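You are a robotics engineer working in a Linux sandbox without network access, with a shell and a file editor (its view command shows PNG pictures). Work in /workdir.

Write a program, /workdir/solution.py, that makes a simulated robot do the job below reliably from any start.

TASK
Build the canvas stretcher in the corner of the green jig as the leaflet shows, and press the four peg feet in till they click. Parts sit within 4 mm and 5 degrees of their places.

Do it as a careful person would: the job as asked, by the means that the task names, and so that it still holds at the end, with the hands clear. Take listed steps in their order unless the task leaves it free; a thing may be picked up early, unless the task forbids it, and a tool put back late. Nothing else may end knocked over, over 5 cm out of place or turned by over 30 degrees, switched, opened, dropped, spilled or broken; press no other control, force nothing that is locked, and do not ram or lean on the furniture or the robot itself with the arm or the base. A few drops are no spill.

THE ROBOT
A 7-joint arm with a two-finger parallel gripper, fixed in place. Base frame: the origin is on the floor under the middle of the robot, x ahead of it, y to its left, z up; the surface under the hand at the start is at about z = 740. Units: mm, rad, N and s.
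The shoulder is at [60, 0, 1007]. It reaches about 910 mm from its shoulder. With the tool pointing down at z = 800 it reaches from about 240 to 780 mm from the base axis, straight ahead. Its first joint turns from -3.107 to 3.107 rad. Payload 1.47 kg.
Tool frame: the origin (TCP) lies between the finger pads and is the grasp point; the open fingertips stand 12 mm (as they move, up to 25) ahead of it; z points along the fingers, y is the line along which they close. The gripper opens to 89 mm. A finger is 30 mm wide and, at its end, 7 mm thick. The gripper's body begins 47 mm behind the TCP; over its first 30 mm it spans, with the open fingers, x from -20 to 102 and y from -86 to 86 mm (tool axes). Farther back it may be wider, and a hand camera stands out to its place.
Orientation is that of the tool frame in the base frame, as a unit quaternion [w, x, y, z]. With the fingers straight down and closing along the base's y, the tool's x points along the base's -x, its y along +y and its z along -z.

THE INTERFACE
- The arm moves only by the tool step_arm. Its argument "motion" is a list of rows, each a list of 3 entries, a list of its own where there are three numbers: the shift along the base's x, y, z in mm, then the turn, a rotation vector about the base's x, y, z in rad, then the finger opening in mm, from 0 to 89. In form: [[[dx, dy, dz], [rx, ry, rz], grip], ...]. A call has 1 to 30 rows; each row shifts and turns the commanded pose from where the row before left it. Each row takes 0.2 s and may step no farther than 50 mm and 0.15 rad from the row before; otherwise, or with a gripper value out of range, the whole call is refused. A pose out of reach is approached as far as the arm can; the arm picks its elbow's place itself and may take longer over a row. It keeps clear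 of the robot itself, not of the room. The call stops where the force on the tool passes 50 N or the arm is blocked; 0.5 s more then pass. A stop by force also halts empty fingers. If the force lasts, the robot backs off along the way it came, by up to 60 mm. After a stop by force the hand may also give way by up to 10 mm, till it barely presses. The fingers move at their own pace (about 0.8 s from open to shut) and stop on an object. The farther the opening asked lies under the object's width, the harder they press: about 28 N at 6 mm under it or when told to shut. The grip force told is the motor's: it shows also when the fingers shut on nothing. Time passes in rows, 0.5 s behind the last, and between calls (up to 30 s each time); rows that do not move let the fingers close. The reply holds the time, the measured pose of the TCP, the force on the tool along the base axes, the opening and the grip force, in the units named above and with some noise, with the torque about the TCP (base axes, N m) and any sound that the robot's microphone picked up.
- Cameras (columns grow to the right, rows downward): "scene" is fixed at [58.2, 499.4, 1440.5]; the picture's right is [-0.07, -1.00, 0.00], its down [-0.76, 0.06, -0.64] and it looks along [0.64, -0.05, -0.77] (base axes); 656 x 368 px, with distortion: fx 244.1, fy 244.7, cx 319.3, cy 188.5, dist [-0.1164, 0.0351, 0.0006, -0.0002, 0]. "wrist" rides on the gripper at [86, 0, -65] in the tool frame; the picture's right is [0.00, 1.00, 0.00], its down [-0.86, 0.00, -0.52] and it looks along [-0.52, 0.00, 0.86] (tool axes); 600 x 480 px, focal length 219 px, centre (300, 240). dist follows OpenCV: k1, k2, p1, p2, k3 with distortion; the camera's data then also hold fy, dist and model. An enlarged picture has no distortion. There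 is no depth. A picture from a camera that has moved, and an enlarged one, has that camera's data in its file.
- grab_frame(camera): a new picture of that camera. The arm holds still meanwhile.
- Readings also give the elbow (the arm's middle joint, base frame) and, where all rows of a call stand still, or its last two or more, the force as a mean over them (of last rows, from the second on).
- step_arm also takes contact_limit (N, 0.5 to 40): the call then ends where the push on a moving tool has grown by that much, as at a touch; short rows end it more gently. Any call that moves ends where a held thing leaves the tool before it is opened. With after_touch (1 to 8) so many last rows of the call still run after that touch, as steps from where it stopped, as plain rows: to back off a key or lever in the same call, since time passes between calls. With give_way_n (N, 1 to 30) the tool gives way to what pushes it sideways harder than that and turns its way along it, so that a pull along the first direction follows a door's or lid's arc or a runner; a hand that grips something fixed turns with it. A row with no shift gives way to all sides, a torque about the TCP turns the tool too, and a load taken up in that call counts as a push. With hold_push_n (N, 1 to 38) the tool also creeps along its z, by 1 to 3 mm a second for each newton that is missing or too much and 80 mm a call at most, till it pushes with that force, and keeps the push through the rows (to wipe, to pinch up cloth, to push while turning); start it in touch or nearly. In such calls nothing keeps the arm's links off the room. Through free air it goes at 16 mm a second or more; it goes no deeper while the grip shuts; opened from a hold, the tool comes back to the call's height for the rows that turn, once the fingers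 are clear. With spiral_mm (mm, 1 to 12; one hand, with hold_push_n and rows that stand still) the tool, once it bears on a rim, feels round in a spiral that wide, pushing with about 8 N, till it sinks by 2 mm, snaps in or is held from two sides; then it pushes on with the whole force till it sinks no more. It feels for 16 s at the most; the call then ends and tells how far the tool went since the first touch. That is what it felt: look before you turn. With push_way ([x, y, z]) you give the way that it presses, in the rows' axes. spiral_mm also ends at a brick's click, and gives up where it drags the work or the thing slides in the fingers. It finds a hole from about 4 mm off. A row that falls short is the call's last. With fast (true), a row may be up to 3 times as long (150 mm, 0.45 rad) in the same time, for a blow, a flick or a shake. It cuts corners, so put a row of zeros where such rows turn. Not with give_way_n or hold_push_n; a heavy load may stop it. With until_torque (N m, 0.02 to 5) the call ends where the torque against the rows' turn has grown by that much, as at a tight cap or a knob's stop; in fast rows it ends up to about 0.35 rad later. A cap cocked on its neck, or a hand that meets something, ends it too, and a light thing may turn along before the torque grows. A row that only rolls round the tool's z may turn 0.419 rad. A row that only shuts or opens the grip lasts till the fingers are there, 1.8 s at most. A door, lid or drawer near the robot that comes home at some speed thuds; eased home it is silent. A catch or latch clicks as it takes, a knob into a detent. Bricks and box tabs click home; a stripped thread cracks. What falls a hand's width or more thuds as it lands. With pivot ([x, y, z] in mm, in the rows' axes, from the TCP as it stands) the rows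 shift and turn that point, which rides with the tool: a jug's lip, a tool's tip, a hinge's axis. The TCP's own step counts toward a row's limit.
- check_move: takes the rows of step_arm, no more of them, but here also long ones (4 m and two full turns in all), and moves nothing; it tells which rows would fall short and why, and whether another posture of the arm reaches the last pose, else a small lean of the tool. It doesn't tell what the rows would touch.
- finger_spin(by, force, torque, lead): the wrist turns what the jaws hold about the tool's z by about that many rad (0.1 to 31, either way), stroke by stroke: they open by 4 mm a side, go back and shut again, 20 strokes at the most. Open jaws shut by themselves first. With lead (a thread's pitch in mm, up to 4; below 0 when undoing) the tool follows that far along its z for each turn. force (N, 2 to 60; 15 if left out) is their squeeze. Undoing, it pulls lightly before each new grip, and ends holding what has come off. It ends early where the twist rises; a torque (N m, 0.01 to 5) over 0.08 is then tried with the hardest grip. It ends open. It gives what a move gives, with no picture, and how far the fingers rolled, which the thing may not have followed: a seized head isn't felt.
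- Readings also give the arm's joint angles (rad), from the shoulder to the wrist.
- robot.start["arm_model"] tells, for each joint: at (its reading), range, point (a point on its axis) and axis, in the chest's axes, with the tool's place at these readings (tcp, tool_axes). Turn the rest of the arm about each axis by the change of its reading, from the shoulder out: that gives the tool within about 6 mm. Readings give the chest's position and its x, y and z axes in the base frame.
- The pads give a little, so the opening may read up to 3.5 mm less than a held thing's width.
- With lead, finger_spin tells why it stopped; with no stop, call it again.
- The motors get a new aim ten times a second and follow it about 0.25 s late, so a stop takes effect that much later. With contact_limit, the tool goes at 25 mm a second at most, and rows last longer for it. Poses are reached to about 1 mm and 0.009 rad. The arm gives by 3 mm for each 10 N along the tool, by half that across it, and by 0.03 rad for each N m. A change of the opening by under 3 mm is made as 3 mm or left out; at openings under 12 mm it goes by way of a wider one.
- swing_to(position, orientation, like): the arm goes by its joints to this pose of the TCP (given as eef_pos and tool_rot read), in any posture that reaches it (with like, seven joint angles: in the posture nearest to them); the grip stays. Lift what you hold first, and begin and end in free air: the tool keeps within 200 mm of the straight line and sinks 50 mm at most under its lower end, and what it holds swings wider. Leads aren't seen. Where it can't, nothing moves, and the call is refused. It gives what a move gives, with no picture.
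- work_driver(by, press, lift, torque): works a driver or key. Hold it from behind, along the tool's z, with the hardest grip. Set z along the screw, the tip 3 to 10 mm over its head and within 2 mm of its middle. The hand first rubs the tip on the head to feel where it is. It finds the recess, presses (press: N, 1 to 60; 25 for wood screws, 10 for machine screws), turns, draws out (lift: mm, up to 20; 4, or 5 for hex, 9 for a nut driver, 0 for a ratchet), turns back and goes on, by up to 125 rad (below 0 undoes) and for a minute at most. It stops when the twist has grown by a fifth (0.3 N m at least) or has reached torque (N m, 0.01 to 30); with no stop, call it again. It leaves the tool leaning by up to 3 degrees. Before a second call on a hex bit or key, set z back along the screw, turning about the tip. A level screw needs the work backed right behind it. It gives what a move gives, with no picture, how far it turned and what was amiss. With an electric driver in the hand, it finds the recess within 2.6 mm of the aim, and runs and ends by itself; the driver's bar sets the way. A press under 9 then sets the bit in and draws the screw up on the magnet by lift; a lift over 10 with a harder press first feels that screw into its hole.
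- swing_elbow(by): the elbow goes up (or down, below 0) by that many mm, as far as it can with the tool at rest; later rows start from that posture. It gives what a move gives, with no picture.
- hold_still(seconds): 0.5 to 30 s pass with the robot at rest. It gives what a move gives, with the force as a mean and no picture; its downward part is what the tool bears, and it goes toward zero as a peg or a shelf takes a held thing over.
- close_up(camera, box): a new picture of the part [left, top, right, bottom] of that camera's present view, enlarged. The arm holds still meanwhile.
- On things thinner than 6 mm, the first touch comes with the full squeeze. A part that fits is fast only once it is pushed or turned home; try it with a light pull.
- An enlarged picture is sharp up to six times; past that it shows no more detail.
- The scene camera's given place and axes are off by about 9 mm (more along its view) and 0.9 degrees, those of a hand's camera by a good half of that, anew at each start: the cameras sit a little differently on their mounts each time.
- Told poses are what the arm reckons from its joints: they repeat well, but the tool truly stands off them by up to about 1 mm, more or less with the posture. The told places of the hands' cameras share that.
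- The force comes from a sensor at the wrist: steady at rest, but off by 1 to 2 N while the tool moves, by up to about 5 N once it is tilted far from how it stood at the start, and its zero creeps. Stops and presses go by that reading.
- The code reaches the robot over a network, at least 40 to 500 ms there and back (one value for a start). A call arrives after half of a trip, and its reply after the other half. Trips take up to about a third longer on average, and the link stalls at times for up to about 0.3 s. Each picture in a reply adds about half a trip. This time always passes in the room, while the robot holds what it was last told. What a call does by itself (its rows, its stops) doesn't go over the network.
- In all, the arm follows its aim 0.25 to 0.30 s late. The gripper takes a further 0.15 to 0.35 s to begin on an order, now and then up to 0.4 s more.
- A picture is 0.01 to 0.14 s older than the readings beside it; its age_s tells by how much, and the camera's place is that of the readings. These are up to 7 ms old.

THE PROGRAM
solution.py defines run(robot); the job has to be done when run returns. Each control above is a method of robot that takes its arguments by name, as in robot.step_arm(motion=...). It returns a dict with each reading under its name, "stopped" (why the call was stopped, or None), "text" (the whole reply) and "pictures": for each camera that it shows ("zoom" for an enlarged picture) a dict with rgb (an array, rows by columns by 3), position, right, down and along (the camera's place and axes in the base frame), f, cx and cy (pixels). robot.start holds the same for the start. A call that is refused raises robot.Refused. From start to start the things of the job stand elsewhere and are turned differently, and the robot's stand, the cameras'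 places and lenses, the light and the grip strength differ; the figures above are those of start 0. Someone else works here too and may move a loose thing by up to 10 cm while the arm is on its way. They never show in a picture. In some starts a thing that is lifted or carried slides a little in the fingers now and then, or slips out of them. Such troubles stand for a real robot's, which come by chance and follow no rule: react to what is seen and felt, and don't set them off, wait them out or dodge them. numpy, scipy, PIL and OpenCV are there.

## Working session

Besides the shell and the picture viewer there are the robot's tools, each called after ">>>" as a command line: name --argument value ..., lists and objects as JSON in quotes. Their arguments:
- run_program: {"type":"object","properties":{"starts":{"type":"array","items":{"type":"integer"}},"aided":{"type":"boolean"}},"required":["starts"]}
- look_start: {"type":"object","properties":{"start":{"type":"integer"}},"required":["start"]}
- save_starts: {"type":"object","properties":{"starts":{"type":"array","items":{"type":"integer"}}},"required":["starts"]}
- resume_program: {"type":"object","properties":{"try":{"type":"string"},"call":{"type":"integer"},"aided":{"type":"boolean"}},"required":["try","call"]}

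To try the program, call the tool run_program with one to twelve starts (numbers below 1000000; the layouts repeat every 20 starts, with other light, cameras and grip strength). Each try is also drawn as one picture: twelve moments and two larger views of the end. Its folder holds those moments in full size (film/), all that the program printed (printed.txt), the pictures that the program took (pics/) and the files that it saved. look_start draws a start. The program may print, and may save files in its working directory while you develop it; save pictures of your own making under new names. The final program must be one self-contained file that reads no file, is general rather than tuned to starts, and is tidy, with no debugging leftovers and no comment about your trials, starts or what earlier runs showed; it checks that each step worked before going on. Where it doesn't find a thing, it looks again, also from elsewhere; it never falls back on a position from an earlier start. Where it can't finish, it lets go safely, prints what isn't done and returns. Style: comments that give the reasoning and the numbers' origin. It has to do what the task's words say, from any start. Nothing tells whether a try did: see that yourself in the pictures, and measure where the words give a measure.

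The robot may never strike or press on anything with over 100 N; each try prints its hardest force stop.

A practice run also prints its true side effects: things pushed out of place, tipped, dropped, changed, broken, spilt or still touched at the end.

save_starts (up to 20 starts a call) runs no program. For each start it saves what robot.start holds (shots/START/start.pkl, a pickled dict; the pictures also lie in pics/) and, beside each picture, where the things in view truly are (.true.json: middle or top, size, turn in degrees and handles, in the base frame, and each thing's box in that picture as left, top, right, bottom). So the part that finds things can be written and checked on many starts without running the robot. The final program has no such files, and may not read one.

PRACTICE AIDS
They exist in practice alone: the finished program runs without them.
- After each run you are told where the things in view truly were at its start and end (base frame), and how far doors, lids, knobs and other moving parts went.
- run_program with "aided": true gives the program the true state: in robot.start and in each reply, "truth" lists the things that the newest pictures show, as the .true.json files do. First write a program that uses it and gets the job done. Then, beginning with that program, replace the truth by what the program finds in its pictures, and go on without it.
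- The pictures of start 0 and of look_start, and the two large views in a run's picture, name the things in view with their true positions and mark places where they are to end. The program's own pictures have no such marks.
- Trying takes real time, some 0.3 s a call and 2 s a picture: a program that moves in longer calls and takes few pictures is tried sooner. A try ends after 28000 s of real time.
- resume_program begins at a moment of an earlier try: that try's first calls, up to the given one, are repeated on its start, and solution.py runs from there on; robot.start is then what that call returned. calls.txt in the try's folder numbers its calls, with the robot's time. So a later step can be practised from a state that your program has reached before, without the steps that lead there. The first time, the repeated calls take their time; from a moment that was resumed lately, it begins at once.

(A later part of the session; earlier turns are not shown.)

```bash
cd /workdir && cat parts/7_job.py
```

```text
# ---------------------------------------------------------------------------------------------
# The job
# ---------------------------------------------------------------------------------------------

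# The first long bar's place on the jig, 1 mm off the short fence so that nothing rubs on that.
# Its y points out of its mortise, and its x to the left.
CORNER = level([JIG_FENCES[1][1] + LONG.half + 1.0, JIG_FENCES[0][2] - LONG.width / 2, THICK / 2], np.pi)
HALF_DEPTH = LONG.width / 2 + SHORT.half_body       # from a long bar's middle line to the frame's
PEG_HEIGHT = PEG_SEAT - PEG_HEAD                    # of a peg that is home, over the frame
RUB = 4.0                   # N: on a peg that seeks its hole; its friction is then too little to drag the frame
HARDEST_PRESS = 45.0        # N: the most that a push fit takes, and under the 50 N at which the arm stops


class Member:
    """One of the frame's bars. Its place is in the first bar's frame.

    Its berth is where it is set down, from its place along the jig's axes: 10 mm short of its joints.
    """

    def __init__(self, name, kind, place, berth):
        self.name, self.kind, self.place, self.berth = name, kind, place, np.array([*berth, 0])
        self.begin(None)

    def begin(self, bar):
        self.bar, self.home, self.slides = bar, False, 0
        self.grips = []                 # the grip that it was last slid with
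        self.bias = Pose([0, 0, 0])     # where the arm feels the bar, from where the camera sees it


class Foot:
    """One of the frame's corners, at one end of a long bar, and the peg in it."""

    def __init__(self, name, member, end):
        self.name, self.member, self.end = name, member, end
        self.peg, self.home, self.presses = None, False, 0

    @property
    def hole(self):
        return self.member.bar.pose([self.end * LONG.hole, 0, THICK / 2])


class Job(Handler):
    """The leaflet's steps."""

    def __init__(self, robot):
        super().__init__(robot)
        self.members = [Member("first long bar", LONG, Pose([0, 0, 0]), (5, -22)),
                        Member("left short bar", SHORT, level([LONG.hole, HALF_DEPTH, 0], np.pi / 2), (5, -44)),
                        Member("right short bar", SHORT, level([-LONG.hole, HALF_DEPTH, 0], np.pi / 2), (0, -44)),
                        Member("cross brace", BRACE, level([0, HALF_DEPTH, 0], np.pi / 2), (0, -22)),
                        Member("second long bar", LONG, level([0, 2 * HALF_DEPTH, 0], np.pi), (0, -44))]
        # The far pegs go in first, so that the hand need not reach over the near ones.
        first, second = self.members[0], self.members[-1]
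        self.feet = [Foot("far left peg", first, 1), Foot("far right peg", first, -1),
                     Foot("near left peg", second, -1), Foot("near right peg", second, 1)]
        self.ready = False

    def work(self, mishaps=30):
        """Does the job. After a mishap it frees the hand, looks at everything anew and goes on."""
        for left in range(mishaps, -1, -1):
            try:
                self.free_hand()
                if not self.ready:
                    self.set_up()
                    self.ready = True
                self.survey()
                self.check_frame()
                self.note_planted()
                for _ in range(60):     # the job takes some 25 steps
                    if not self.next_step():
                        break
                return
            # A fit to a picture that shows nothing of its model may end in a ValueError.
            except (Trouble, self.robot.Refused, ValueError) as trouble:
                if not left:
                    raise
                print(f"Looking again: {trouble}.")

    def undone(self):
        return [step.name for step in self.members + self.feet if not step.home]

    def next_step(self):
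        """Does the first thing that is not yet as the leaflet shows. Returns False if nothing is left to do."""
        member = next((member for member in self.members if not member.home), None)
        foot = next((foot for foot in self.feet if not foot.home and foot.presses < 3), None)
        if member:
            if self.clear_jig(but=None if member.bar else member.kind.name):
                return True
            self.slide(member) if member.bar else self.bring(member)
        elif foot:
            self.press(foot) if foot.peg else self.plant(foot)
        return bool(member or foot)

    def clear_jig(self, but):
        """Takes a part that has strayed on to the jig back to a board. Returns True if it has moved one."""
        for part in self.loose:
            if part.name != but and gap(part.boxes(), boxes(self.jig, [(-132, 140, -130, 122, 0, 60)])) < 0:
                self.inspect(part)
                if self.put_aside(part, on_jig=False):
                    return True
        return False

    def fetch(self, name, grips_for, goals, sink=0.0):
        """Carries a loose part to over one of the goals, and returns that goal.

        A part that lies awkwardly is only laid down better, and None is returned.
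        """
        def plan_for(part):
            return not stands(part) and self.choose_grip(part, grips_for(part), goals, sink=sink)

        def serves(part, place):
            before, part.pose = part.pose, place
            plan, part.pose = plan_for(part), before
            return plan

        parts = [part for part in self.loose if part.name == name]
        for part in sorted(parts, key=lambda part: length(part.pose.p - self.jig.p)):
            self.inspect(part)
            plan = plan_for(part)
            if plan:
                grip, posture, goal = plan
                self.pick_up(part, grip, posture)
                self.carry(goal)
                return goal
            if self.put_aside(part, on_jig=True, serves=None if stands(part) else partial(serves, part)):
                return None
        raise Trouble(f"there is no way to take a {name}" if parts else f"no {name} is to be seen")

    # ----- the frame

    def place_of(self, member):
        first = self.members[0]
        return self.jig @ CORNER if member is first else first.bar.pose @ member.place

    def check_frame(self):
        """Measures the work, and marks which bars are home."""
        lost = self.measure_work()
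        if lost:
            # A bar that is gone has to be fetched anew. A closed frame cannot have lost one.
            for member in self.members[self.built.index(lost[0]):] * (not any(foot.peg for foot in self.feet)):
                if member.bar:
                    self.built.remove(member.bar)
                    member.begin(None)
            raise Trouble(f"the {lost[0].name} is not to be seen on the jig")
        for member in (member for member in self.members if member.bar):
            ends = np.outer((-1, 1), X) * (member.kind.hole or member.kind.half)
            right, far, _ = ((member.bar.pose(ends) - self.place_of(member)(ends)) @ self.jig.R).T
            # The second long bar shuts the joints of the bars between, and hides their ends.
            shut_in = member.kind is not LONG and self.members[-1].bar
            miss = max(np.abs(right).max(), 0 if shut_in else -far.min())
            # A pin finds its way through holes up to 1.6 mm apart. What is home is not moved for a trifle.
            trifle = 2.0 if member is self.members[0] else 1.5
            member.home = miss < (trifle if member.home else 0.9) + 0.2 * max(member.slides - 4, 0)

    def bring(self, member):
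        """Fetches a bar and sets it down in its berth."""
        berth, about = self.place_of(member).moved(self.jig.R @ member.berth), level([0, 0, 0], np.pi)
        goal = self.fetch(member.kind.name, bar_grips, [berth] if member.kind is LONG else [berth, berth @ about])
        if goal:
            bar = self.held[0]
            self.measure_held_bar()
            self.set_down(goal)
            bar.pose = level([*bar.pose.p[:2], berth.p[2]], bearing(bar.pose.x if goal is berth else -bar.pose.x))
            self.loose.remove(bar)
            self.built.append(bar)
            member.begin(bar)
            self.check_frame()

    def slide(self, member):
        """Takes a bar on the jig by its upper part, lines it up with its place and slides it home."""
        arm, bar, place, inward = self.arm, member.bar, self.place_of(member), self.jig.y
        if member.slides > 13:
            raise Trouble(f"the {member.name} will not go home")
        grips = [grip for grip in bar_grips(bar, depths=(7.5,)) if grip.opening == grip.width + 24]
        plan = self.choose_grip(bar, grips + member.grips, [place], carried=False)
        member.slides += 1
        if not plan:
            raise NoWay(f"there is no room to take hold of the {member.name}")
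        grip, posture, _ = plan
        member.grips = [Grip(grip.hold, grip.width, grip.opening, cost=-1)]     # the bias holds for this grip
        # A bar with tenons is first only set straight, clear of the fence, to learn the bias.
        rehearsal = member.kind is not LONG and member.slides == 1
        if rehearsal:
            place = place.moved(2 * self.jig.x + ((bar.pose.p - place.p) @ inward) * inward)
        start, end = (pose @ member.bias @ grip.hold for pose in (bar.pose, place))
        lined_up = end.moved(((start.p - end.p) @ inward) * inward)
        # Shutting the fingers draws the bar to their middle, by up to 6 mm, more finely than the arm could nudge it.
        taken = lined_up.moved(((start.p - lined_up.p) @ bar.pose.x) * bar.pose.x)
        drawn = length(taken.p - start.p) + 40 * length(turn_between(start.R, taken.R))
        taken = start.towards(taken, 6 / max(drawn, 6))
        arm.grip(grip.opening)
        self.travel(taken.moved(HOVER * Z), arm.solve(taken.moved(HOVER * Z), posture))
        self.lower_round(bar, taken.moved(-5 * inward))
        arm.arrive(taken, inward, 2.5)
        self.close_on(bar, grip.width)
        # The bar just skims the plate: the arm's error of half a millimetre downward would feel like a touch.
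        height = arm.pose.p[2] + 0.6
        self._slide_held(lined_up.at_height(height), end.at_height(height), push=not rehearsal)
        felt = arm.pose @ grip.hold.inverse()
        bar.pose = level([*felt.p[:2], place.p[2]], bearing(felt.x)) @ member.bias.inverse()
        arm.grip(grip.opening)
        arm.shift(HOVER * Z, step=15)
        self.check_frame()
        turn = wrap(bearing(felt.x) - bearing(bar.pose.x))
        member.bias = level([0, np.clip(bar.pose.local(felt.p)[1], -3, 3), 0], np.clip(turn, -0.02, 0.02))

    def _slide_held(self, lined_up, end, push):
        """Slides along the jig till the end is reached or, with a push, felt. A touch on the way ends it."""
        arm, inward = self.arm, self.jig.y

        def held_up(goal, step):
            # The sensor's error in motion can feign a touch, so only one that comes again counts.
            return all(arm.move(goal, step, TOUCH) for _ in range(2))

        way = (end.p - lined_up.p) @ inward
        off = length((lined_up.p - arm.aim.p)[:2]) + 100 * length(turn_between(arm.aim.R, lined_up.R))
        if off > 0.8 and held_up(lined_up, 1.5):
            return
        if way > 12:        # the 10 mm before the joints serve to take up the arm's error
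            if held_up(lined_up.moved(3 * inward), 1):
                return
            arm.true_up(inward, Z)
            if held_up(lined_up.moved(7 * inward), 1):
                return
        if way > 5 and held_up(end.moved(-3.5 * inward), 1.8):
            return
        if push:
            arm.move(end.moved(2.5 * inward), step=0.4, touch=TOUCH)

    # ----- the pegs

    def plant(self, foot):
        """Fetches a peg and stands it in a corner's hole."""
        pin_down = [self.jig.R @ rot(angle * DEG * Z) @ rot(np.pi / 2 * Y) for angle in range(0, 360, 30)]
        goals = [Pose(foot.hole + (PEG_POINT + 1) * Z, R) for R in pin_down]
        if not self.fetch(Peg.name, lambda _: planting_grips(), goals, sink=9.0):
            return
        peg = self.held[0]
        if not any(self._feel_in(self._aim_peg(foot.hole)) for _ in range(3)):
            raise Trouble(f"the {foot.name} does not find its hole")
        self.let_go()       # it sinks on by itself, till its catch bears
        self._seat(peg, foot)

    def note_planted(self):
        """A peg that a survey has found upright over a corner's hole stands in it."""
        for foot, part in itertools.product(self.feet, list(self.loose)):
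            if (foot.member.bar and not foot.peg and part.name == Peg.name and abs(part.pose.x[2]) > 0.8
                    and length(part.pose.p - foot.hole - (PEG_SEAT + 2) * Z) < 6):
                self._seat(part, foot)

    def _seat(self, peg, foot):
        self.loose.remove(peg)
        self.built.append(peg)
        foot.peg, peg.pose = peg, along_axis(foot.hole + (PEG_SEAT + 2) * Z, -Z)

    def _feel_in(self, at_rim):
        """Lowers the held peg till the pads meet the frame, 5 to 9 mm on. Returns False if its pin stays outside.

        The pin's round end slides in from about 1.2 mm off. From farther it is rubbed round till it does.
        """
        arm = self.arm
        room = corners(boxes(at_rim, fingertip_spans(arm.width)))[:, 2].min() - (self.jig.p[2] + THICK)
        if room < 4:
            raise Trouble("the peg has slid too far back between the pads")
        well_in = at_rim.p[2] - min(room - 1.8, 6.0)
        if arm.move(at_rim.moved(11 * Z), step=4, touch=TOUCH + 1):
            return False
        arm.arrive(at_rim.moved(4 * Z), -Z)
        unloaded, steps = arm.force[2], 0
        arm.move(at_rim.moved(-9 * Z), step=0.7, touch=TOUCH - 0.5)
        for _ in range(40):
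            if arm.pose.p[2] < well_in:
                return True
            push = arm.force[2] - unloaded
            steps += push > RUB - 1     # the spiral waits while the pin sinks
            # Its steps and its turns lie 1.3 mm apart. Once the pin is in, the hand goes where it leads.
            aim = at_rim.moved(0.73 * np.sqrt(steps) * rot(3.54 * np.sqrt(steps) * Z) @ X)
            if arm.pose.p[2] < at_rim.p[2] - 3.5 and push < RUB - 1:
                aim = Pose(arm.pose.p, at_rim.R)
            arm.move(aim.at_height(arm.aim.p[2] - np.clip(0.5 * (RUB - push), -1, 1.5)))
        return False

    def _aim_peg(self, hole):
        """The tool's pose that puts the held peg upright with its point on a hole, from a picture of both."""
        arm, peg = self.arm, self.held[0]
        for _ in range(3):
            # From this height the hole shows between the fingers, under the peg.
            arm.shift((hole[2] + 62 - (arm.aim @ self.held[1]).p[2]) * Z, step=15)
            peg.pose = arm.pose @ self.held[1]
            shot = self.shoot(np.vstack([corners(peg.boxes()), hole + 12 * np.array([X, -X, Y, -Y])]))
            mark, fitted = fit_held_peg(shot, peg)
            # Slid farther, it is half hidden by the pads and cannot be measured. It may hang by its head, 22 mm lower.
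            if mark < 0.8 or length(fitted.pose.p - peg.pose.p) > 11 or fitted.pose.x @ peg.pose.x < np.cos(15 * DEG):
                self.held = peg, self.held[1] @ Pose(22 * X)
                raise Trouble("the peg has slid in the fingers")
            inside_hand = arm.pose.inverse() @ fitted.pose
            self.held = peg, inside_hand
            share, seen = fit_hole(shot, hole, fitted.boxes())
            R = rot(np.cross(fitted.pose.x, -Z)) @ arm.pose.R
            at_rim = Pose((seen if share > 0.6 else hole) - R @ inside_hand([PEG_POINT, 0, 0]), R)
            over = at_rim.moved((62 - PEG_POINT) * Z)
            if share > 0.6 and length(over.p - arm.pose.p) < 6 and length(turn_between(arm.pose.R, R)) < 5 * DEG:
                return at_rim
            arm.move(over, step=4, touch=TOUCH + 1)
        raise Trouble("the hole is not to be seen under the peg")

    def press(self, foot):
        """Presses a peg home with the shut fingertips, a few newtons at a time, till it clicks."""
        arm, hole = self.arm, foot.hole
        arm.grip(0)
        overs = [Pose(hole + (PEG_HEIGHT + 25 + tip(0)) * Z, aimed(heading * DEG)) for heading in range(0, 360, 30)]
        over = min(overs, key=lambda pose: arm.strain(self.posture_for(pose))
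                   + self.crowding(pose.moved(-25 * Z), 0, foot.peg) + 0.1 * length(turn_between(arm.aim.R, pose.R)))
        self.travel(over)
        if not arm.shift(-30 * Z, step=1, touch=TOUCH - 0.5):
            self.built.remove(foot.peg)
            foot.peg = None
            raise Trouble(f"the {foot.name} does not stand in its hole")
        foot.presses += 1
        unloaded, touched = arm.force, arm.aim
        for _ in range(45):
            push = arm.force - unloaded
            if foot.home or push[2] > HARDEST_PRESS or arm.pose.p[2] < over.p[2] - 30:
                break
            # The arm bends outward under the load; giving way to the side keeps the push straight.
            arm.shift(np.r_[np.clip(0.25 * push[:2], -1.5, 1.5), -2.0 if push[2] < HARDEST_PRESS - 9 else -1.0])
            foot.home = any(sound in str(arm.reply.get("heard")) for sound in ("snap", "click"))
        # The load is taken off the way it came, or the fingertips would drag the frame along.
        arm.follow(arm.line(touched, 3) + arm.line(over, 15, touched))
        arm.grip(OPEN)
        if not foot.home:       # the holes under it may be out of line: the bars are judged strictly again
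            for member in self.members[1:]:
                member.home = False
        self.check_frame()


def run(robot):
    job = Job(robot)
    try:
        job.work()
    except (Trouble, robot.Refused, ValueError) as trouble:
        print(f"Giving up: {trouble}.")
        with suppress(Trouble, robot.Refused):
            job.free_hand()
    if job.undone():
        print(f"Not done: {', '.join(job.undone())}.")
    else:
        print("The stretcher is built and its four pegs have clicked in.")
```

```bash
cd /workdir && cat parts/5_bench.py
```

```text
# ---------------------------------------------------------------------------------------------
# The bench: what is where, and how to get about over it
# ---------------------------------------------------------------------------------------------

class Bench:
    """Keeps the places of all things, moves the arm clear of them and takes pictures of them."""

    def __init__(self, robot):
        self.robot, self.arm = robot, Arm(robot)
        self.mount, self.gains = np.zeros(6), np.ones(3)
        self.table = TABLE_GUESS
        self.jig = None
        self.boards = self.rack = self.leaflet = self.cloths = joined([])
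        self.loose, self.built = [], []         # parts still to be fitted, and parts on the jig
        self.held = None                        # the part in the fingers and its pose in the tool frame
        self.surveys = 0

    # ----- room to move

    def floors(self):
        """The boxes of what parts lie on: fingertips have to come close to these."""
        table = boxes(level([0, 0, self.table]), [(-2000, 2000, -2000, 2000, -200, 0)])
        return joined([table, self.boards] + ([boxes(self.jig, [JIG_PLATE])] if self.jig else []))

    def things(self, but=None):
        """The boxes of all else that is hard."""
        parts = [part.boxes() for part in self.loose + self.built if part is not but]
        return joined([self.rack, self.leaflet, *parts] + ([boxes(self.jig, JIG_FENCES)] if self.jig else []))

    def obstacles(self, but=None):
        return joined([self.floors(), self.things(but), self.cloths])

    def load_boxes(self, pose):
        """The hand, and what it holds, at a pose."""
        hand = hand_boxes(pose, self.arm.width)
        return joined([hand, self.held[0].boxes(pose @ self.held[1])]) if self.held else hand

    def posture_for(self, pose, obstacles=None):
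        """The easiest posture for a pose in which the arm keeps 15 mm off everything, or None."""
        obstacles = self.obstacles() if obstacles is None else obstacles
        clear = (angles for angles in self.arm.postures(pose) if gap(self.arm.link_boxes(angles), obstacles) > 15)
        return next(clear, None)

    # ----- getting about with an empty hand

    def travel(self, goal, posture=None):
        """Takes the hand to a pose in free air: straight if it is near, else up, over and down."""
        arm, obstacles = self.arm, self.obstacles()
        posture = self.posture_for(goal, obstacles) if posture is None else posture
        if posture is None:
            raise NoWay("a pose is out of the arm's reach")
        line = arm.line(goal)
        if (np.abs(posture - arm.angles).max() < 0.9
                and all(gap(self.load_boxes(pose), obstacles) > 12 for pose in line[:-1]) and arm.can_follow(line)):
            arm.follow(line)
            return
        for height in self.table + np.array([110, 150, 200, 260, 330]):
            (start, first), (end, last) = self._raised(arm.aim, arm.angles, height), self._raised(goal, posture, height)
            if first is not None and last is not None and self._swing_is_clear(first, last, obstacles):
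                if length(start.p - arm.aim.p) > 2:
                    arm.move(start)
                arm.swing(end, last)
                if length(goal.p - end.p) > 2:
                    arm.move(goal)
                return
        # With a joint near its stop the hand cannot rise straight, but the shoulder alone can lift it.
        lifted = arm.angles - 0.25 * np.eye(7)[1]
        higher = arm.forward(lifted)[0]
        helps = arm.aim.p[2] + 30 < higher.p[2] < self.table + 400
        if not (helps and self._swing_is_clear(arm.angles, lifted, obstacles)):
            raise NoWay("no clear way for the arm")
        arm.swing(higher, lifted)
        self.travel(goal, posture)

    def _raised(self, pose, posture, height):
        """A pose raised to a height, and its posture; a stretched arm draws in as it rises."""
        if pose.p[2] >= height:
            return pose, posture
        for share in (0.0, 0.4):
            raised = pose.at_height(height).moved(-share * (height - pose.p[2]) * self.arm.outward(pose.p))
            angles = self.arm.solve(raised, posture)
            if np.isfinite(self.arm.strain(angles)) and np.abs(angles - posture).max() < 1.5:
                return raised, angles
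        return None, None

    def _swing_is_clear(self, first, last, obstacles):
        for angles in np.linspace(first, last, 4 + int(np.abs(last - first).max() / 0.15)):
            moving = joined([self.load_boxes(self.arm.forward(angles)[0]), self.arm.link_boxes(angles)])
            if gap(moving, obstacles) < 20:
                return False
        return True

    # ----- pictures

    def _shot(self, picture):
        hand = boxes(self.arm.pose, fingertip_spans(self.arm.width) + link_spans(self.arm.width) + HAND_BODY[:1])
        return Shot(picture, self.mount, hand, self.gains)

    def _pixels(self, pose, points):
        local = (pose @ CAMERA @ nudged(Pose([0, 0, 0]), ANY_WAY, self.mount)).local(points)
        return FOCAL_LENGTH * local[:, :2] / np.maximum(local[:, 2:], 1.0) + PICTURE_SIZE / 2

    def shoot(self, points=None):
        """A picture from the wrist camera, enlarged to just hold the given points."""
        if points is not None:
            pixels = self._pixels(self.arm.pose, points)
            low, high = pixels.min(0).clip(0, PICTURE_SIZE), pixels.max(0).clip(0, PICTURE_SIZE)
            size = PICTURE_SIZE * max(((high - low + 12) / PICTURE_SIZE).max(), 1 / 6)     # sharp up to six times
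            if size[0] < 0.9 * PICTURE_SIZE[0]:
                corner = ((low + high - size) / 2).clip(0, PICTURE_SIZE - size)
                box = [int(value) for value in (*corner, *(corner + size))]
                return self._shot(self.robot.close_up(camera="wrist", box=box)["pictures"]["zoom"])
        return self._shot(self.robot.grab_frame(camera="wrist")["pictures"]["wrist"])

    def go_to_view(self, eye, points, headings=None):
        """Puts the camera at the eye, or as near as it gets, with the points clear of the fingers."""
        arm, obstacles = self.arm, self.obstacles()
        inward = -arm.outward(eye)
        if headings is None:
            headings = [heading_of(arm.aim), *(bearing(inward) + np.arange(-120, 121, 30) * DEG)]
        for shift in (0 * inward, 40 * inward, -40 * inward, 80 * inward + 30 * Z, 140 * inward + 30 * Z):
            options = []
            for heading, lean in itertools.product(headings, np.array([0, -10, -20, -32, 15]) * DEG):
                R = aimed(heading, lean)
                pose = Pose(eye + shift - R @ CAMERA.p, R)
                pixels = self._pixels(pose, points)
                # The fingers come into the picture below its row 275.
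                lost = np.maximum([12, 12] - pixels, pixels - [588, 268]).clip(0).sum(1).mean()
                options.append((lost / 4 + length(turn_between(arm.aim.R, R)), pose))
            for _, pose in sorted(options, key=lambda option: option[0])[:16]:
                posture = self.posture_for(pose, obstacles) if gap(self.load_boxes(pose), obstacles) > 20 else None
                if posture is not None and arm.strain(posture) < 0.9:
                    try:
                        return self.travel(pose, posture)
                    except NoWay:
                        continue
        raise NoWay("no place to look from")

    def look(self, eye, points, headings=None):
        self.go_to_view(eye, points, headings)
        return self.shoot(points)

    # ----- the jig and the camera

    def find_jig(self, pictures):
        """Finds the jig roughly: in the pictures at hand, and then from above, with a new heading each time."""
        arm, top = self.arm, self.table + PLATE
        patch = spot_jig(pictures, top)
        # Without a sight of it, the camera is taken round at about half the arm's reach.
        round_about = itertools.cycle(arm.shoulder + 380 * rot(angle * DEG * Z) @ X for angle in (0, 50, -50))
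        ring = 170 * np.array([rot(angle * DEG * Z) @ X for angle in range(0, 360, 45)])
        for heading in np.array([0, 0, 60, -60, 0, 90, -90, 0]) * DEG:
            below = np.r_[(patch[0].p if patch else next(round_about))[:2], top]
            # The camera looks back under the hand, so it sees all of the plate from beyond its middle.
            heading += bearing(-arm.outward(below))
            self.go_to_view(below + rot(heading * Z) @ [-50, 0, 320], below + ring, [heading])
            shot = self.shoot()
            patch = spot_jig([shot], top)
            jig = patch and patch[1].min() > 120 and orient_jig(shot, patch[0])
            if jig:
                return jig, shot
        raise Trouble("the green jig is nowhere to be seen")

    def set_up(self):
        """Finds the jig, feels its height, and learns from it how the wrist camera sits and sees."""
        arm, pictures = self.arm, self.robot.start["pictures"]
        self.jig, first_shot = self.find_jig([Shot(pictures["scene"]), self._shot(pictures["wrist"])])
        # Till the leaflet is seen, all the room behind the jig counts as taken by it.
        self.leaflet = leaflet_boxes(self.jig @ Pose([0, JIG_PLATE[3] + 10, -PLATE]), 700)
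        above = Pose(self.jig([0, 0, tip(OPEN) + 70]), aimed(bearing(-self.jig.y)))
        self.travel(above)
        arm.grip(40)
        arm.move(above.at_height(self.jig.p[2] + tip(40) + 15), step=20)
        if not arm.shift(-30 * Z, step=1.5, touch=2.5):
            raise Trouble("the jig's plate was not felt")
        self.jig = self.jig.at_height(arm.pose.p[2] - tip(arm.width))
        self.table = self.jig.p[2] - PLATE
        arm.shift(70 * Z)
        arm.grip(OPEN)
        self._calibrate([first_shot])

    def _calibrate(self, shots):
        """High views tell the camera's turn, and low ones tell its shift from a tilt."""
        outline = corners(boxes(self.jig, [JIG_PLATE]))
        for height in (290, 320):
            for side in (-1, 1):
                sideways = side * self.jig.x - 0.15 * self.jig.y
                for place, way in (((120 * side, 50), -self.jig.y), ((-70 * side, -10), sideways)):
                    shots.append(self.look(self.jig([*place, height]), outline, [bearing(way)]))
            self.mount, jig, error = calibrate(shots, self.jig, np.zeros(6), (24, 16, 10, 6, 3, 1.5))
            if error < 0.7:     # mm: about a pixel from this height
                break
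        else:
            raise Trouble("the pictures of the jig do not agree")
        for side in (1, -1):
            corner = jig([(side * x, y, 0) for x in (40, 155) for y in (-145, -10)])
            for way in (side * jig.x - 0.15 * jig.y, -jig.y)[::side]:
                shots.append(self.look(jig([70 * side, -50, 135]), corner, [bearing(way)]))
        self.mount, self.jig, _ = calibrate(shots, jig, self.mount, (4, 2, 1.2))
        self.gains = colour_gains(shots, self.jig)
        self.go_to_view(self.jig([0, 20, 330]), self.jig([(x, y, -PLATE) for x in (-320, 320) for y in (150, 280)]))
        leaflet = find_leaflet(self.shoot(), self.jig.at_height(self.table))
        self.leaflet = self.leaflet if leaflet is None else leaflet

    def _move_jig(self, jig):
        """What is built on the jig goes with it."""
        for part in self.built:
            part.pose = jig @ self.jig.inverse() @ part.pose
        self.jig = jig

    def measure_work(self):
        """Measures the jig and the bars on it from above. Returns the bars that are not to be seen there."""
        lost = [part for part in self.built if isinstance(part, Bar)]
        for eye in ((0, 20, 305), (40, -40, 290)):
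            shot = self._look_at_jig(self.jig(eye))
            for bar in list(lost):
                mark, fitted = fit_built_bar(shot, bar, self.things(but=bar))
                if mark > 0.65:
                    bar.pose = fitted.pose
                    lost.remove(bar)
            if not lost:
                break
        return lost

    def _look_at_jig(self, eye):
        """Measures the jig, and returns the picture with its camera placed by the jig.

        So the arm's own errors drop out of where the bars lie on it.
        """
        cover = joined(part.boxes() for part in self.loose + self.built)
        for attempt in range(2):
            shot = self.look(eye, corners(boxes(self.jig, [JIG_PLATE])))
            for reaches in ((6, 3, 1.2), (24, 12, 6, 3, 1.2)):
                seen, shares = fit_edges([shot], JIG_EDGES, self.jig, lambda _: cover, reaches=reaches)
                if sum(share > 0.7 for share in shares.values()) >= 4 and abs(seen.p[2] - self.jig.p[2]) < 5:
                    self._move_jig(level([*seen.p[:2], self.jig.p[2]], bearing(seen.x)))
                    shot.place(self.jig @ seen.inverse() @ shot.camera)
                    return shot
            if not attempt:
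                self._move_jig(self.find_jig([shot])[0])
        raise Trouble("the jig's edges are not to be made out")

    # ----- the loose parts

    def survey(self):
        """Looks over the table on both sides of the jig and on it, each time from other places."""
        sway = (0, 50, -50)[self.surveys % 3]
        self.surveys += 1
        table, views = self.jig.at_height(self.table), {}
        for side in (1, 0, -1):
            eyes = ([(side * 250, 60 - sway), (side * (400 + abs(sway)), sway - 70)] if side
                    else [(80, sway), (-80, sway - 40)])
            area = self.jig([(side * 350 + x, y, 0) for x in (-220, 220) for y in (-210, 210)])
            views[side] = [self.look(self.jig([x, y, 320]), area) for x, y in eyes]
        beside = {1: (155, 660, -270, 280), -1: (-660, -155, -270, 280)}
        self.boards = joined(find_slab(views[side], table, span, BOARD, is_blue) for side, span in beside.items())
        self.rack = joined(find_slab(views[side], table, span, RACK, is_brown) for side, span in beside.items())
        self.cloths = joined(find_cloths(views[side], table, span) for side, span in beside.items())
        self.loose = []
        fixed = joined([boxes(self.jig, [JIG_PLATE]), self.things()])
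        # A plane half way up a board serves for bars on the table and on the boards alike.
        zones = [(views[1], table.moved(BOARD / 2 * Z), (60, 660, -280, 280)),
                 (views[0], self.jig, (-280, 280, -270, 270)),
                 (views[-1], table.moved(BOARD / 2 * Z), (-660, -60, -280, 280))]
        self._take([peg for shots, frame, span in zones for peg in find_pegs(shots, frame, span)], fixed)
        for on_edge, raised in ((False, 0), (False, THICK), (True, 0)):
            kinds = [kind for kind in (LONG, SHORT, BRACE) if self.missing(kind.name)]
            if kinds:
                self._take([bar for shots, frame, span in zones
                            for bar in find_bars(shots, frame.moved(raised * Z), span, kinds, fixed, on_edge)], fixed)

    def missing(self, name):
        return PART_COUNTS[name] - sum(part.name == name for part in self.loose + self.built)

    def _take(self, found, fixed):
        """Takes the best fits as loose parts, as far as they are missing and get in nothing's way."""
        for mark, part in sorted(found, key=lambda entry: -entry[0]):
            taken = joined([fixed] + [other.boxes() for other in self.loose])
            if (mark > 0.55 and self.missing(part.name) and 2 < part.pose.p[2] - self.table < 70
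                    and gap(part.boxes(), taken) > -5):
                part.take_pose(part.pose)
                self.loose.append(part)

    def inspect(self, part):
        """Measures a loose part from two sides. Raises Trouble if it is not where it was."""
        outline = corners(part.boxes())
        outline = outline + 14 * unit(outline - part.pose.p)
        across = unit(np.cross(Z, part.pose.x)) if abs(part.pose.x[2]) < 0.9 else self.jig.x
        across = across * np.sign(across @ (self.arm.aim.p - part.pose.p))
        aside, above = (125, 205) if isinstance(part, Bar) else (70, 165)
        shots = [self.look(part.pose.p + side * aside * across + above * Z, outline) for side in (1, -1)]
        others = self.things(but=part)
        mark, fitted = fit_loose_bar(shots, part, others) if isinstance(part, Bar) else fit_loose_peg(shots, part)
        if mark < 0.6:
            raise Trouble(f"the {part.name} is not where it was")
        part.take_pose(fitted.pose)
        if part.name == LONG.name and not part.on_edge:
            self._find_mortise(part, shots)

    def _find_mortise(self, bar, shots):
        """Turns a long bar's frame so that its y points out of its mortise.

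        From above one sees only the slot's floor, which may look like the bar's side; a lower view goes deeper in.
        """
        others, middle = self.things(but=bar), bar.pose([(x, y, 0) for x in (-40, 40) for y in (-25, 25)])
        evidence = sum(mortise_evidence(shot, bar, others) for shot in shots)
        for side in (1, -1)[::int(np.copysign(1, evidence))]:
            if abs(evidence) < 0.17:
                with suppress(NoWay):
                    evidence += mortise_evidence(self.look(bar.pose([0, 150 * side, 125]), middle), bar, others)
        if abs(evidence) < 0.07:
            raise Trouble("the long bar's mortise is not to be made out")
        bar.pose = bar.pose @ level([0, 0, 0], np.pi * (evidence < 0))
```

```bash
cd /workdir && cat parts/6_hand.py
```

```text
# ---------------------------------------------------------------------------------------------
# Picking up, carrying and setting down
# ---------------------------------------------------------------------------------------------

HOVER = 45.0        # the open fingers wait this far over their grip, well over all that lies about
TOUCH = 3.0         # N: over the 2 N that the sensor is off in motion, under the 7 N that slide the jig


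class Grip:
    """A way to take a part: the tool's pose in the part's frame, and the openings on and off it."""

    def __init__(self, hold, width, opening, cost):
        self.hold, self.width, self.opening, self.cost = hold, width, opening, cost


def bar_grips(bar, depths=(14.5, 9.5)):
    """Grips across a bar, best at its middle, upright, deep, and with the fingers well open."""
    upright = Pose([0, 0, 0], rot(-bar.on_edge * np.pi / 2 * X))
    width, height = (THICK, bar.kind.width) if bar.on_edge else (bar.kind.width, THICK)
    last = int((bar.kind.half_body - 17) // 16)
    for heading, place, lean, depth, room in itertools.product(
            (0, np.pi), 16 * np.arange(-last, last + 1), np.array([0, 12, -12, 24, -24]) * DEG, depths, (24, 16, 9)):
        R = aimed(heading, lean)
        # The depth is that of the pads' lowest corner.
        tips = np.array([place, 0, height / 2 - depth + PAD_HALF_WIDTH * abs(np.sin(lean))])
        cost = abs(place) / 60 + 2.5 * abs(lean) + (14.5 - depth) / 8 + (24 - room) / 20
        yield Grip(upright @ Pose(tips - tip(width) * R[:, 2], R), width, width + room, cost)


def peg_grip(R, spot, on_pad, width, room, cost):
    """A grip on a lying peg that puts a spot of its axis on the pads: so far off their middle and their tips."""
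    hold = Pose(spot * X - R @ [on_pad[0], 0, tip(width) - on_pad[1]], R)
    return Grip(hold, width, width + room, cost + (22 - room) / 20)


def planting_grips():
    """Grips across a lying peg that leave its pin free, and the camera on top once the pin points down.

    The fingers lean so that the hand then clears the frame. The pads' lowest corner skims the table,
    and so they bear on both the head and the flange.
    """
    grips = []
    for (rank, lean), room in itertools.product(enumerate((22, 26, 18, 31)), (22, 14, 8)):
        R = aimed(0, lean * DEG)
        over_tips = (PEG_RADIUS - 1.5 - PAD_HALF_WIDTH * np.sin(lean * DEG)) * Z @ R
        grips.append(peg_grip(R, 3, (over_tips[0], -over_tips[2]), 2 * PEG_RADIUS, room, rank / 4))
    return grips


def shifting_grips(peg):
    """Any grips that get a peg out of an awkward place, such as against the rack or over a board's edge."""
    across = 2 * PEG_RADIUS
    if peg.on_head:
        return [Grip(Pose([tip(across) - 4, 0, 0], rot(angle * DEG * X) @ rot(-np.pi / 2 * Y)), across, across + 22, 0)
                for angle in range(0, 360, 45)]
    # Heading, spot, width, how far aside the pads may stand, and cost: across the middle, the head
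    # or the flange; end to end; and aslant, from the head's rim to the flange's on the other side.
    ways = [(0, 0, across, 0, 0.0), (0, -11, across, 11.5, 0.6), (0, 11, across, 11.5, 0.6),
            (90, (PEG_HEAD + PEG_POINT) / 2, PEG_POINT - PEG_HEAD, 11.5, 0.9),
            (45, 1, 34, 8, 1.5), (-45, 1, 34, 8, 1.5)]
    # However the peg slopes, the fingers close along a level line.
    return [peg_grip(peg.slope.T @ aimed((heading + about) * DEG, lean * DEG), spot, (aside, depth), width, room,
                     cost + abs(lean) / 30 + abs(aside) / 15 + (7.5 - depth) / 4)
            for (heading, spot, width, most, cost), about, lean, aside, depth, room in itertools.product(
                ways, (0, 180), (0, 15, -15, 30, -30, -45, -60), (0, 8, -8, 11.5, -11.5), (7.5, 5.5, 3.8), (22, 10))
            if abs(aside) <= most]


def turning_path(start, end, other_way):
    """Poses 20 mm or 0.1 rad apart that turn about the vertical the short way round, or the other way."""
    turn = wrap(heading_of(end) - heading_of(start))
    rest = turn_between(start.R, rot(-turn * Z) @ end.R)
    turn -= other_way * 2 * np.pi * np.sign(turn)
    count = int(np.ceil(max(length(end.p - start.p) / 20, np.hypot(turn, length(rest)) / 0.1, 1)))
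    return [Pose(start.p + share * (end.p - start.p), rot(share * turn * Z) @ rot(share * rest) @ start.R)
            for share in np.arange(1, count + 1) / count]


class Handler(Bench):
    """Moves parts about the bench."""

    def __init__(self, robot):
        super().__init__(robot)
        self.failed = []        # the tool's poses in grips that did not work

    def crowding(self, pose, opening, part, sink=0.0):
        """How tight it is for the hand at a pose: 0 with room to spare, infinite where it would hit.

        All but the fingertips are taken to sink by so much more.
        """
        hand = hand_boxes(pose, opening)
        hand[4:, 0] -= sink * Z
        room = gap(hand, self.things(but=part), 10)
        if room < 1.2 or gap(hand[:4], self.floors(), 5) < 0.8 or gap(hand[4:], self.floors(), 5) < 4:
            return np.inf
        # A cloth gives way and is known only roughly, so it may be brushed if nothing else will do.
        return max(7 - room, 0) / 3 + max(5 - gap(hand, self.cloths, 5), 0) / 6

    def choose_grip(self, part, grips, goals, carried=True, sink=0.0):
        """The easiest grip with room for the hand where the part lies and at a goal, and a way between.

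        Returns the grip, the posture for it and the goal, or None.
        """
        options = []
        for grip in grips:
            pose = part.pose @ grip.hold
            cost = grip.cost + self.crowding(pose, grip.opening, part)
            cost += sum(length(pose.p - other.p) < 5 and length(pose.R - other.R) < 0.1 for other in self.failed)
            options += [(cost, grip, goal) for goal in goals if np.isfinite(cost)]
        obstacles, postures, best = joined([self.floors(), self.things(but=part)]), {}, (np.inf, None)

        def posture_at(pose):
            key = tuple(np.r_[pose.p / 12, 20 * pose.R.ravel()].round())     # poses this close share a posture
            if key not in postures:
                postures[key] = self.posture_for(pose, obstacles)
            return postures[key]

        # The dearer checks come last, and only while a grip can still beat the best one by a fair margin.
        for cost, grip, goal in sorted(options, key=lambda option: option[0]):
            if cost > best[0] - 0.25:
                break
            start, end = part.pose @ grip.hold, goal @ grip.hold
            cost += self.arm.strain(posture_at(start))
            if cost < best[0]:
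                cost += self.crowding(end, grip.width + 12, part, sink)
            if cost < best[0]:
                cost += self.arm.strain(posture_at(end))
            if cost < best[0] - 0.05:
                if not carried or any(self.carry_paths(part, grip.hold, grip.width, start, posture_at(start), goal)):
                    best = cost, (grip, posture_at(start), goal)
        return best[1]

    def carry_paths(self, part, hold, width, start, posture, goal, margin=1.0):
        """Clear paths from a grip to over a goal, the lowest first: a part that slips has then not far to fall.

        The heights take a part over the fences, the frame, a peg in the frame, and then over anything.
        """
        obstacles, inside_hand = joined([self.floors(), self.things(but=part)]), hold.inverse()
        middle = self.jig([0, -40, 0])
        for height in self.jig.p[2] + np.array([26, 39, 57, 80, 115]):
            if height < max(goal.p[2] + 12, (start @ inside_hand).p[2] - 1):
                continue
            # The path is that of the part, with the tool's orientation.
            first = Pose((start @ inside_hand).p, start.R).at_height(height)
            last = Pose(goal.p, goal.R @ hold.R).at_height(height)
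            by_middle = [Pose(middle, R).at_height(height) for R in (last.R, first.R)]
            for other_way, stops in itertools.product((False, True), ([], by_middle[:1], by_middle[1:])):
                path = [first]
                for a, b in zip([first] + stops, stops + [last]):
                    path += turning_path(a, b, other_way and not np.allclose(a.R, b.R))
                path = [pose.moved(-pose.R @ inside_hand.p) for pose in path]
                loads = (joined([hand_boxes(pose, width), part.boxes(pose @ inside_hand)]) for pose in path[1:])
                if any(gap(load, obstacles, 8) < 7 * margin or gap(load, self.cloths, 1) < -12 for load in loads):
                    continue
                path = self.arm.line(path[0], 12, start) + path[1:]
                postures = self.arm.track(path, posture, 0.2 * margin - 0.05)
                if postures and all(gap(self.arm.link_boxes(angles), obstacles, 16) > 12 * margin
                                    for angles in postures[::3]):
                    yield path

    def pick_up(self, part, grip, posture):
        """Grips a loose part, after a last look from just over it."""
        arm = self.arm
        self.failed.append(part.pose @ grip.hold)
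        arm.grip(grip.opening)
        hover = (part.pose @ grip.hold).moved(HOVER * part.up)
        self.travel(hover, arm.solve(hover, posture))
        shot, before = self.shoot(corners(part.boxes())), part.pose
        if isinstance(part, Bar):
            mark, fitted = fit_bar([shot], part, self.things(but=part), LEVEL_WAYS, (5, 2.5, 1.2))
        else:
            mark, fitted = fit_peg_at_height(shot, part)
        if mark < 0.55 or length(fitted.pose.p - before.p) > 7:
            raise Trouble(f"the {part.name} is not where it was")
        part.pose = before.moved(fitted.pose.p - before.p) if stands(part) else fitted.pose
        pose = part.pose @ grip.hold
        if isinstance(part, Bar) or stands(part):
            self.lower_round(part, pose)
        else:       # the fingertips go right down to get well round the peg; nearly shut first, or they drag its board
            self.lower_round(part, pose.moved(4 * Z))
            arm.grip(min(grip.opening, grip.width + 8))
            arm.shift(-7 * Z, step=0.6, touch=TOUCH - 0.5)
        self.close_on(part, grip.width)
        # Shutting draws the part to the middle between the pads.
        seen, planned = (arm.pose.inverse() @ part.pose).p, grip.hold.inverse()
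        self.held = part, Pose([seen[0], planned.p[1], seen[2]], planned.R)
        self.loose.remove(part)
        self.failed.pop()

    def lower_round(self, part, pose):
        """Lowers the open fingers round a part, feeling for anything in their way."""
        arm = self.arm
        arm.arrive(pose.moved(28 * part.up), -part.up)
        if arm.move(pose, step=3, touch=TOUCH + 1):
            if (arm.pose.p - pose.p) @ part.up > 3:
                raise Trouble(f"the fingers met something beside the {part.name}")
            arm.shift(1.5 * part.up)     # it was the table

    def close_on(self, part, width):
        # The pads give, so the opening may read up to 3.5 mm less than the width.
        least = 2 * PEG_RADIUS if isinstance(part, Peg) else width      # a peg taken aslant may turn straight
        if not least - 5.5 < self.arm.grip(0) < width + 2.5:
            self.arm.grip(min(max(width, self.arm.width) + 10, OPEN))
            raise Trouble(f"the fingers did not close on the {part.name}")

    def carry(self, goal):
        """Carries the held part to over a goal."""
        arm, (part, inside_hand) = self.arm, self.held
        width = arm.width
        # The grip is never quite as planned, so a path that was just clear may need some of its margins.
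        paths = (path for margin in (1.0, 0.4)
                 for path in self.carry_paths(part, inside_hand.inverse(), width, arm.aim, arm.angles, goal, margin))
        path = next(filter(arm.can_follow, paths), None)
        if path is None:
            raise NoWay(f"no way to carry the {part.name}")
        arm.follow(path)
        if arm.width < width - 6:
            raise Trouble(f"the {part.name} has slipped out")

    def measure_held_bar(self):
        """Sees how the held bar lies in the fingers now: it may have slid."""
        bar = self.held[0]
        bar.pose = self.arm.pose @ self.held[1]
        mark, fitted = fit_held_bar(self.shoot(corners(bar.boxes())), bar)
        if mark > 0.65:
            self.held = bar, self.arm.pose.inverse() @ fitted.pose

    def set_down(self, goal):
        """Lowers the held part on to what is under a goal, by feel, and lets go of it."""
        arm, (part, inside_hand) = self.arm, self.held
        pose = goal @ inside_hand.inverse()
        arm.move(pose.at_height(max(arm.aim.p[2], pose.p[2] + 8)), step=15)
        if not arm.move(pose.moved(4 * Z), step=4, touch=TOUCH + 1):
            arm.shift(-10 * Z, step=0.8, touch=TOUCH)
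        if arm.pose.p[2] - pose.p[2] > 8:
            arm.shift(15 * Z)
            raise NoWay(f"something is in the {part.name}'s way")
        self.let_go()

    def let_go(self):
        """Opens the fingers by 7 mm a side and lifts them clear."""
        arm, (part, inside_hand) = self.arm, self.held
        part.pose, self.held = arm.pose @ inside_hand, None
        self.loose.append(part)
        arm.grip(min(arm.width + 14, OPEN))
        if abs(arm.pose.y[2]) > 0.4:    # the part leans on the lower pad, which would stand it up again
            arm.shift(-22 * arm.pose.z, step=2)
        arm.shift(HOVER * Z, step=15)

    def lay_bys(self, part, on_jig):
        """Places with room for a part on the boards, and perhaps on the jig: the roomy and near ones.

        A part that stands is tilted there beyond its balance (28 degrees for a bar), to sink on to its side.
        """
        if isinstance(part, Bar):
            tilts = [rot(angle * DEG * X) for angle in ((48, 132) if part.on_edge else (0,))]
        else:
            tilts = [rot(-35 * DEG * Y) if part.on_head else part.slope if abs(part.pose.x[2]) < 0.5 else np.eye(3)]
        rests = [Pose(-corners(part.boxes(Pose([0, 0, 0], R)))[:, 2].min() * Z, R) for R in tilts]
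        things, options = joined([self.things(but=part), self.cloths]), []
        for slab in joined([self.boards] + [boxes(self.jig, [JIG_PLATE])] * on_jig):
            top = Pose(slab[0] + slab[4, 2] * Z, slab[1:4].T)
            for x, y, quarter, rest in itertools.product(range(-120, 121, 15), range(-120, 121, 15), range(4), rests):
                pose = top @ level([x, y, 0], quarter * np.pi / 2) @ rest
                margin = (slab[4] - np.abs(top.local(corners(part.boxes(pose)))))[:, :2].min()
                # A bar may jut out over the slab's edge; a peg may roll, so it is kept well inside.
                room = margin + (25 if isinstance(part, Bar) else -20)
                if room > 9 and (room := min(room, gap(part.boxes(pose), things, 28))) > 9:
                    options.append((length(pose.p - part.pose.p) / 40 - room, pose))
        places = []
        for _, pose in sorted(options, key=lambda option: option[0]):
            if all(length(pose.p - other.p) > 50 or length(pose.R - other.R) > 0.1 for other in places):
                places.append(pose)
        return places[:24]

    def put_aside(self, part, on_jig, serves=None):
        """Lays a loose part down in a free place that serves. Returns False if there is no way to."""
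        grips = list(bar_grips(part)) if isinstance(part, Bar) else shifting_grips(part)
        # Where it lies now does not serve, and a place much like it would be a near thing at best.
        places = [place for place in self.lay_bys(part, on_jig)
                  if serves is None or length(place.p - part.pose.p) > 40 or place.x @ part.pose.x < 0.8]
        while plan := self.choose_grip(part, grips, places):
            grip, posture, place = plan
            if serves is None or serves(part.at_rest(place)):
                stood = stands(part)
                self.pick_up(part, grip, posture)
                self.carry(place)
                self.set_down(place)
                part.pose = part.at_rest(place)
                if stood:
                    self.survey()
                return True
            places.remove(place)
        return False

    def free_hand(self):
        """After a mishap: lets go of what the fingers hold, without dropping it, and lifts them clear."""
        arm = self.arm
        arm.follow([arm.aim])       # gives fingers that have lost their part the time to shut
        if self.held and arm.width > 8:
            self._lay_held_down()
        self.held = None
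        if arm.opening == 0 and arm.width > 8:
            arm.grip(min(arm.width + 10, OPEN))
        if arm.aim.p[2] < self.table + 100:
            arm.shift(HOVER * Z, step=15)
        arm.grip(OPEN)

    def _lay_held_down(self):
        arm, (part, inside_hand) = self.arm, self.held
        part.pose, hold = arm.pose @ inside_hand, inside_hand.inverse()
        for place in self.lay_bys(part, on_jig=True):
            # The pads may reach a little lower than a peg that has slid between them.
            if np.isfinite(self.crowding(place.moved(4 * Z) @ hold, arm.width + 12, part)):
                with suppress(NoWay):
                    self.carry(place)
                    return self.set_down(place)
        # With no way to a free place, it is lowered on to whatever is under it.
        arm.shift(-(arm.aim.p[2] - self.table) * Z, step=3, touch=TOUCH)
        return self.let_go()


def stands(part):
    return part.on_edge if isinstance(part, Bar) else part.on_head
```

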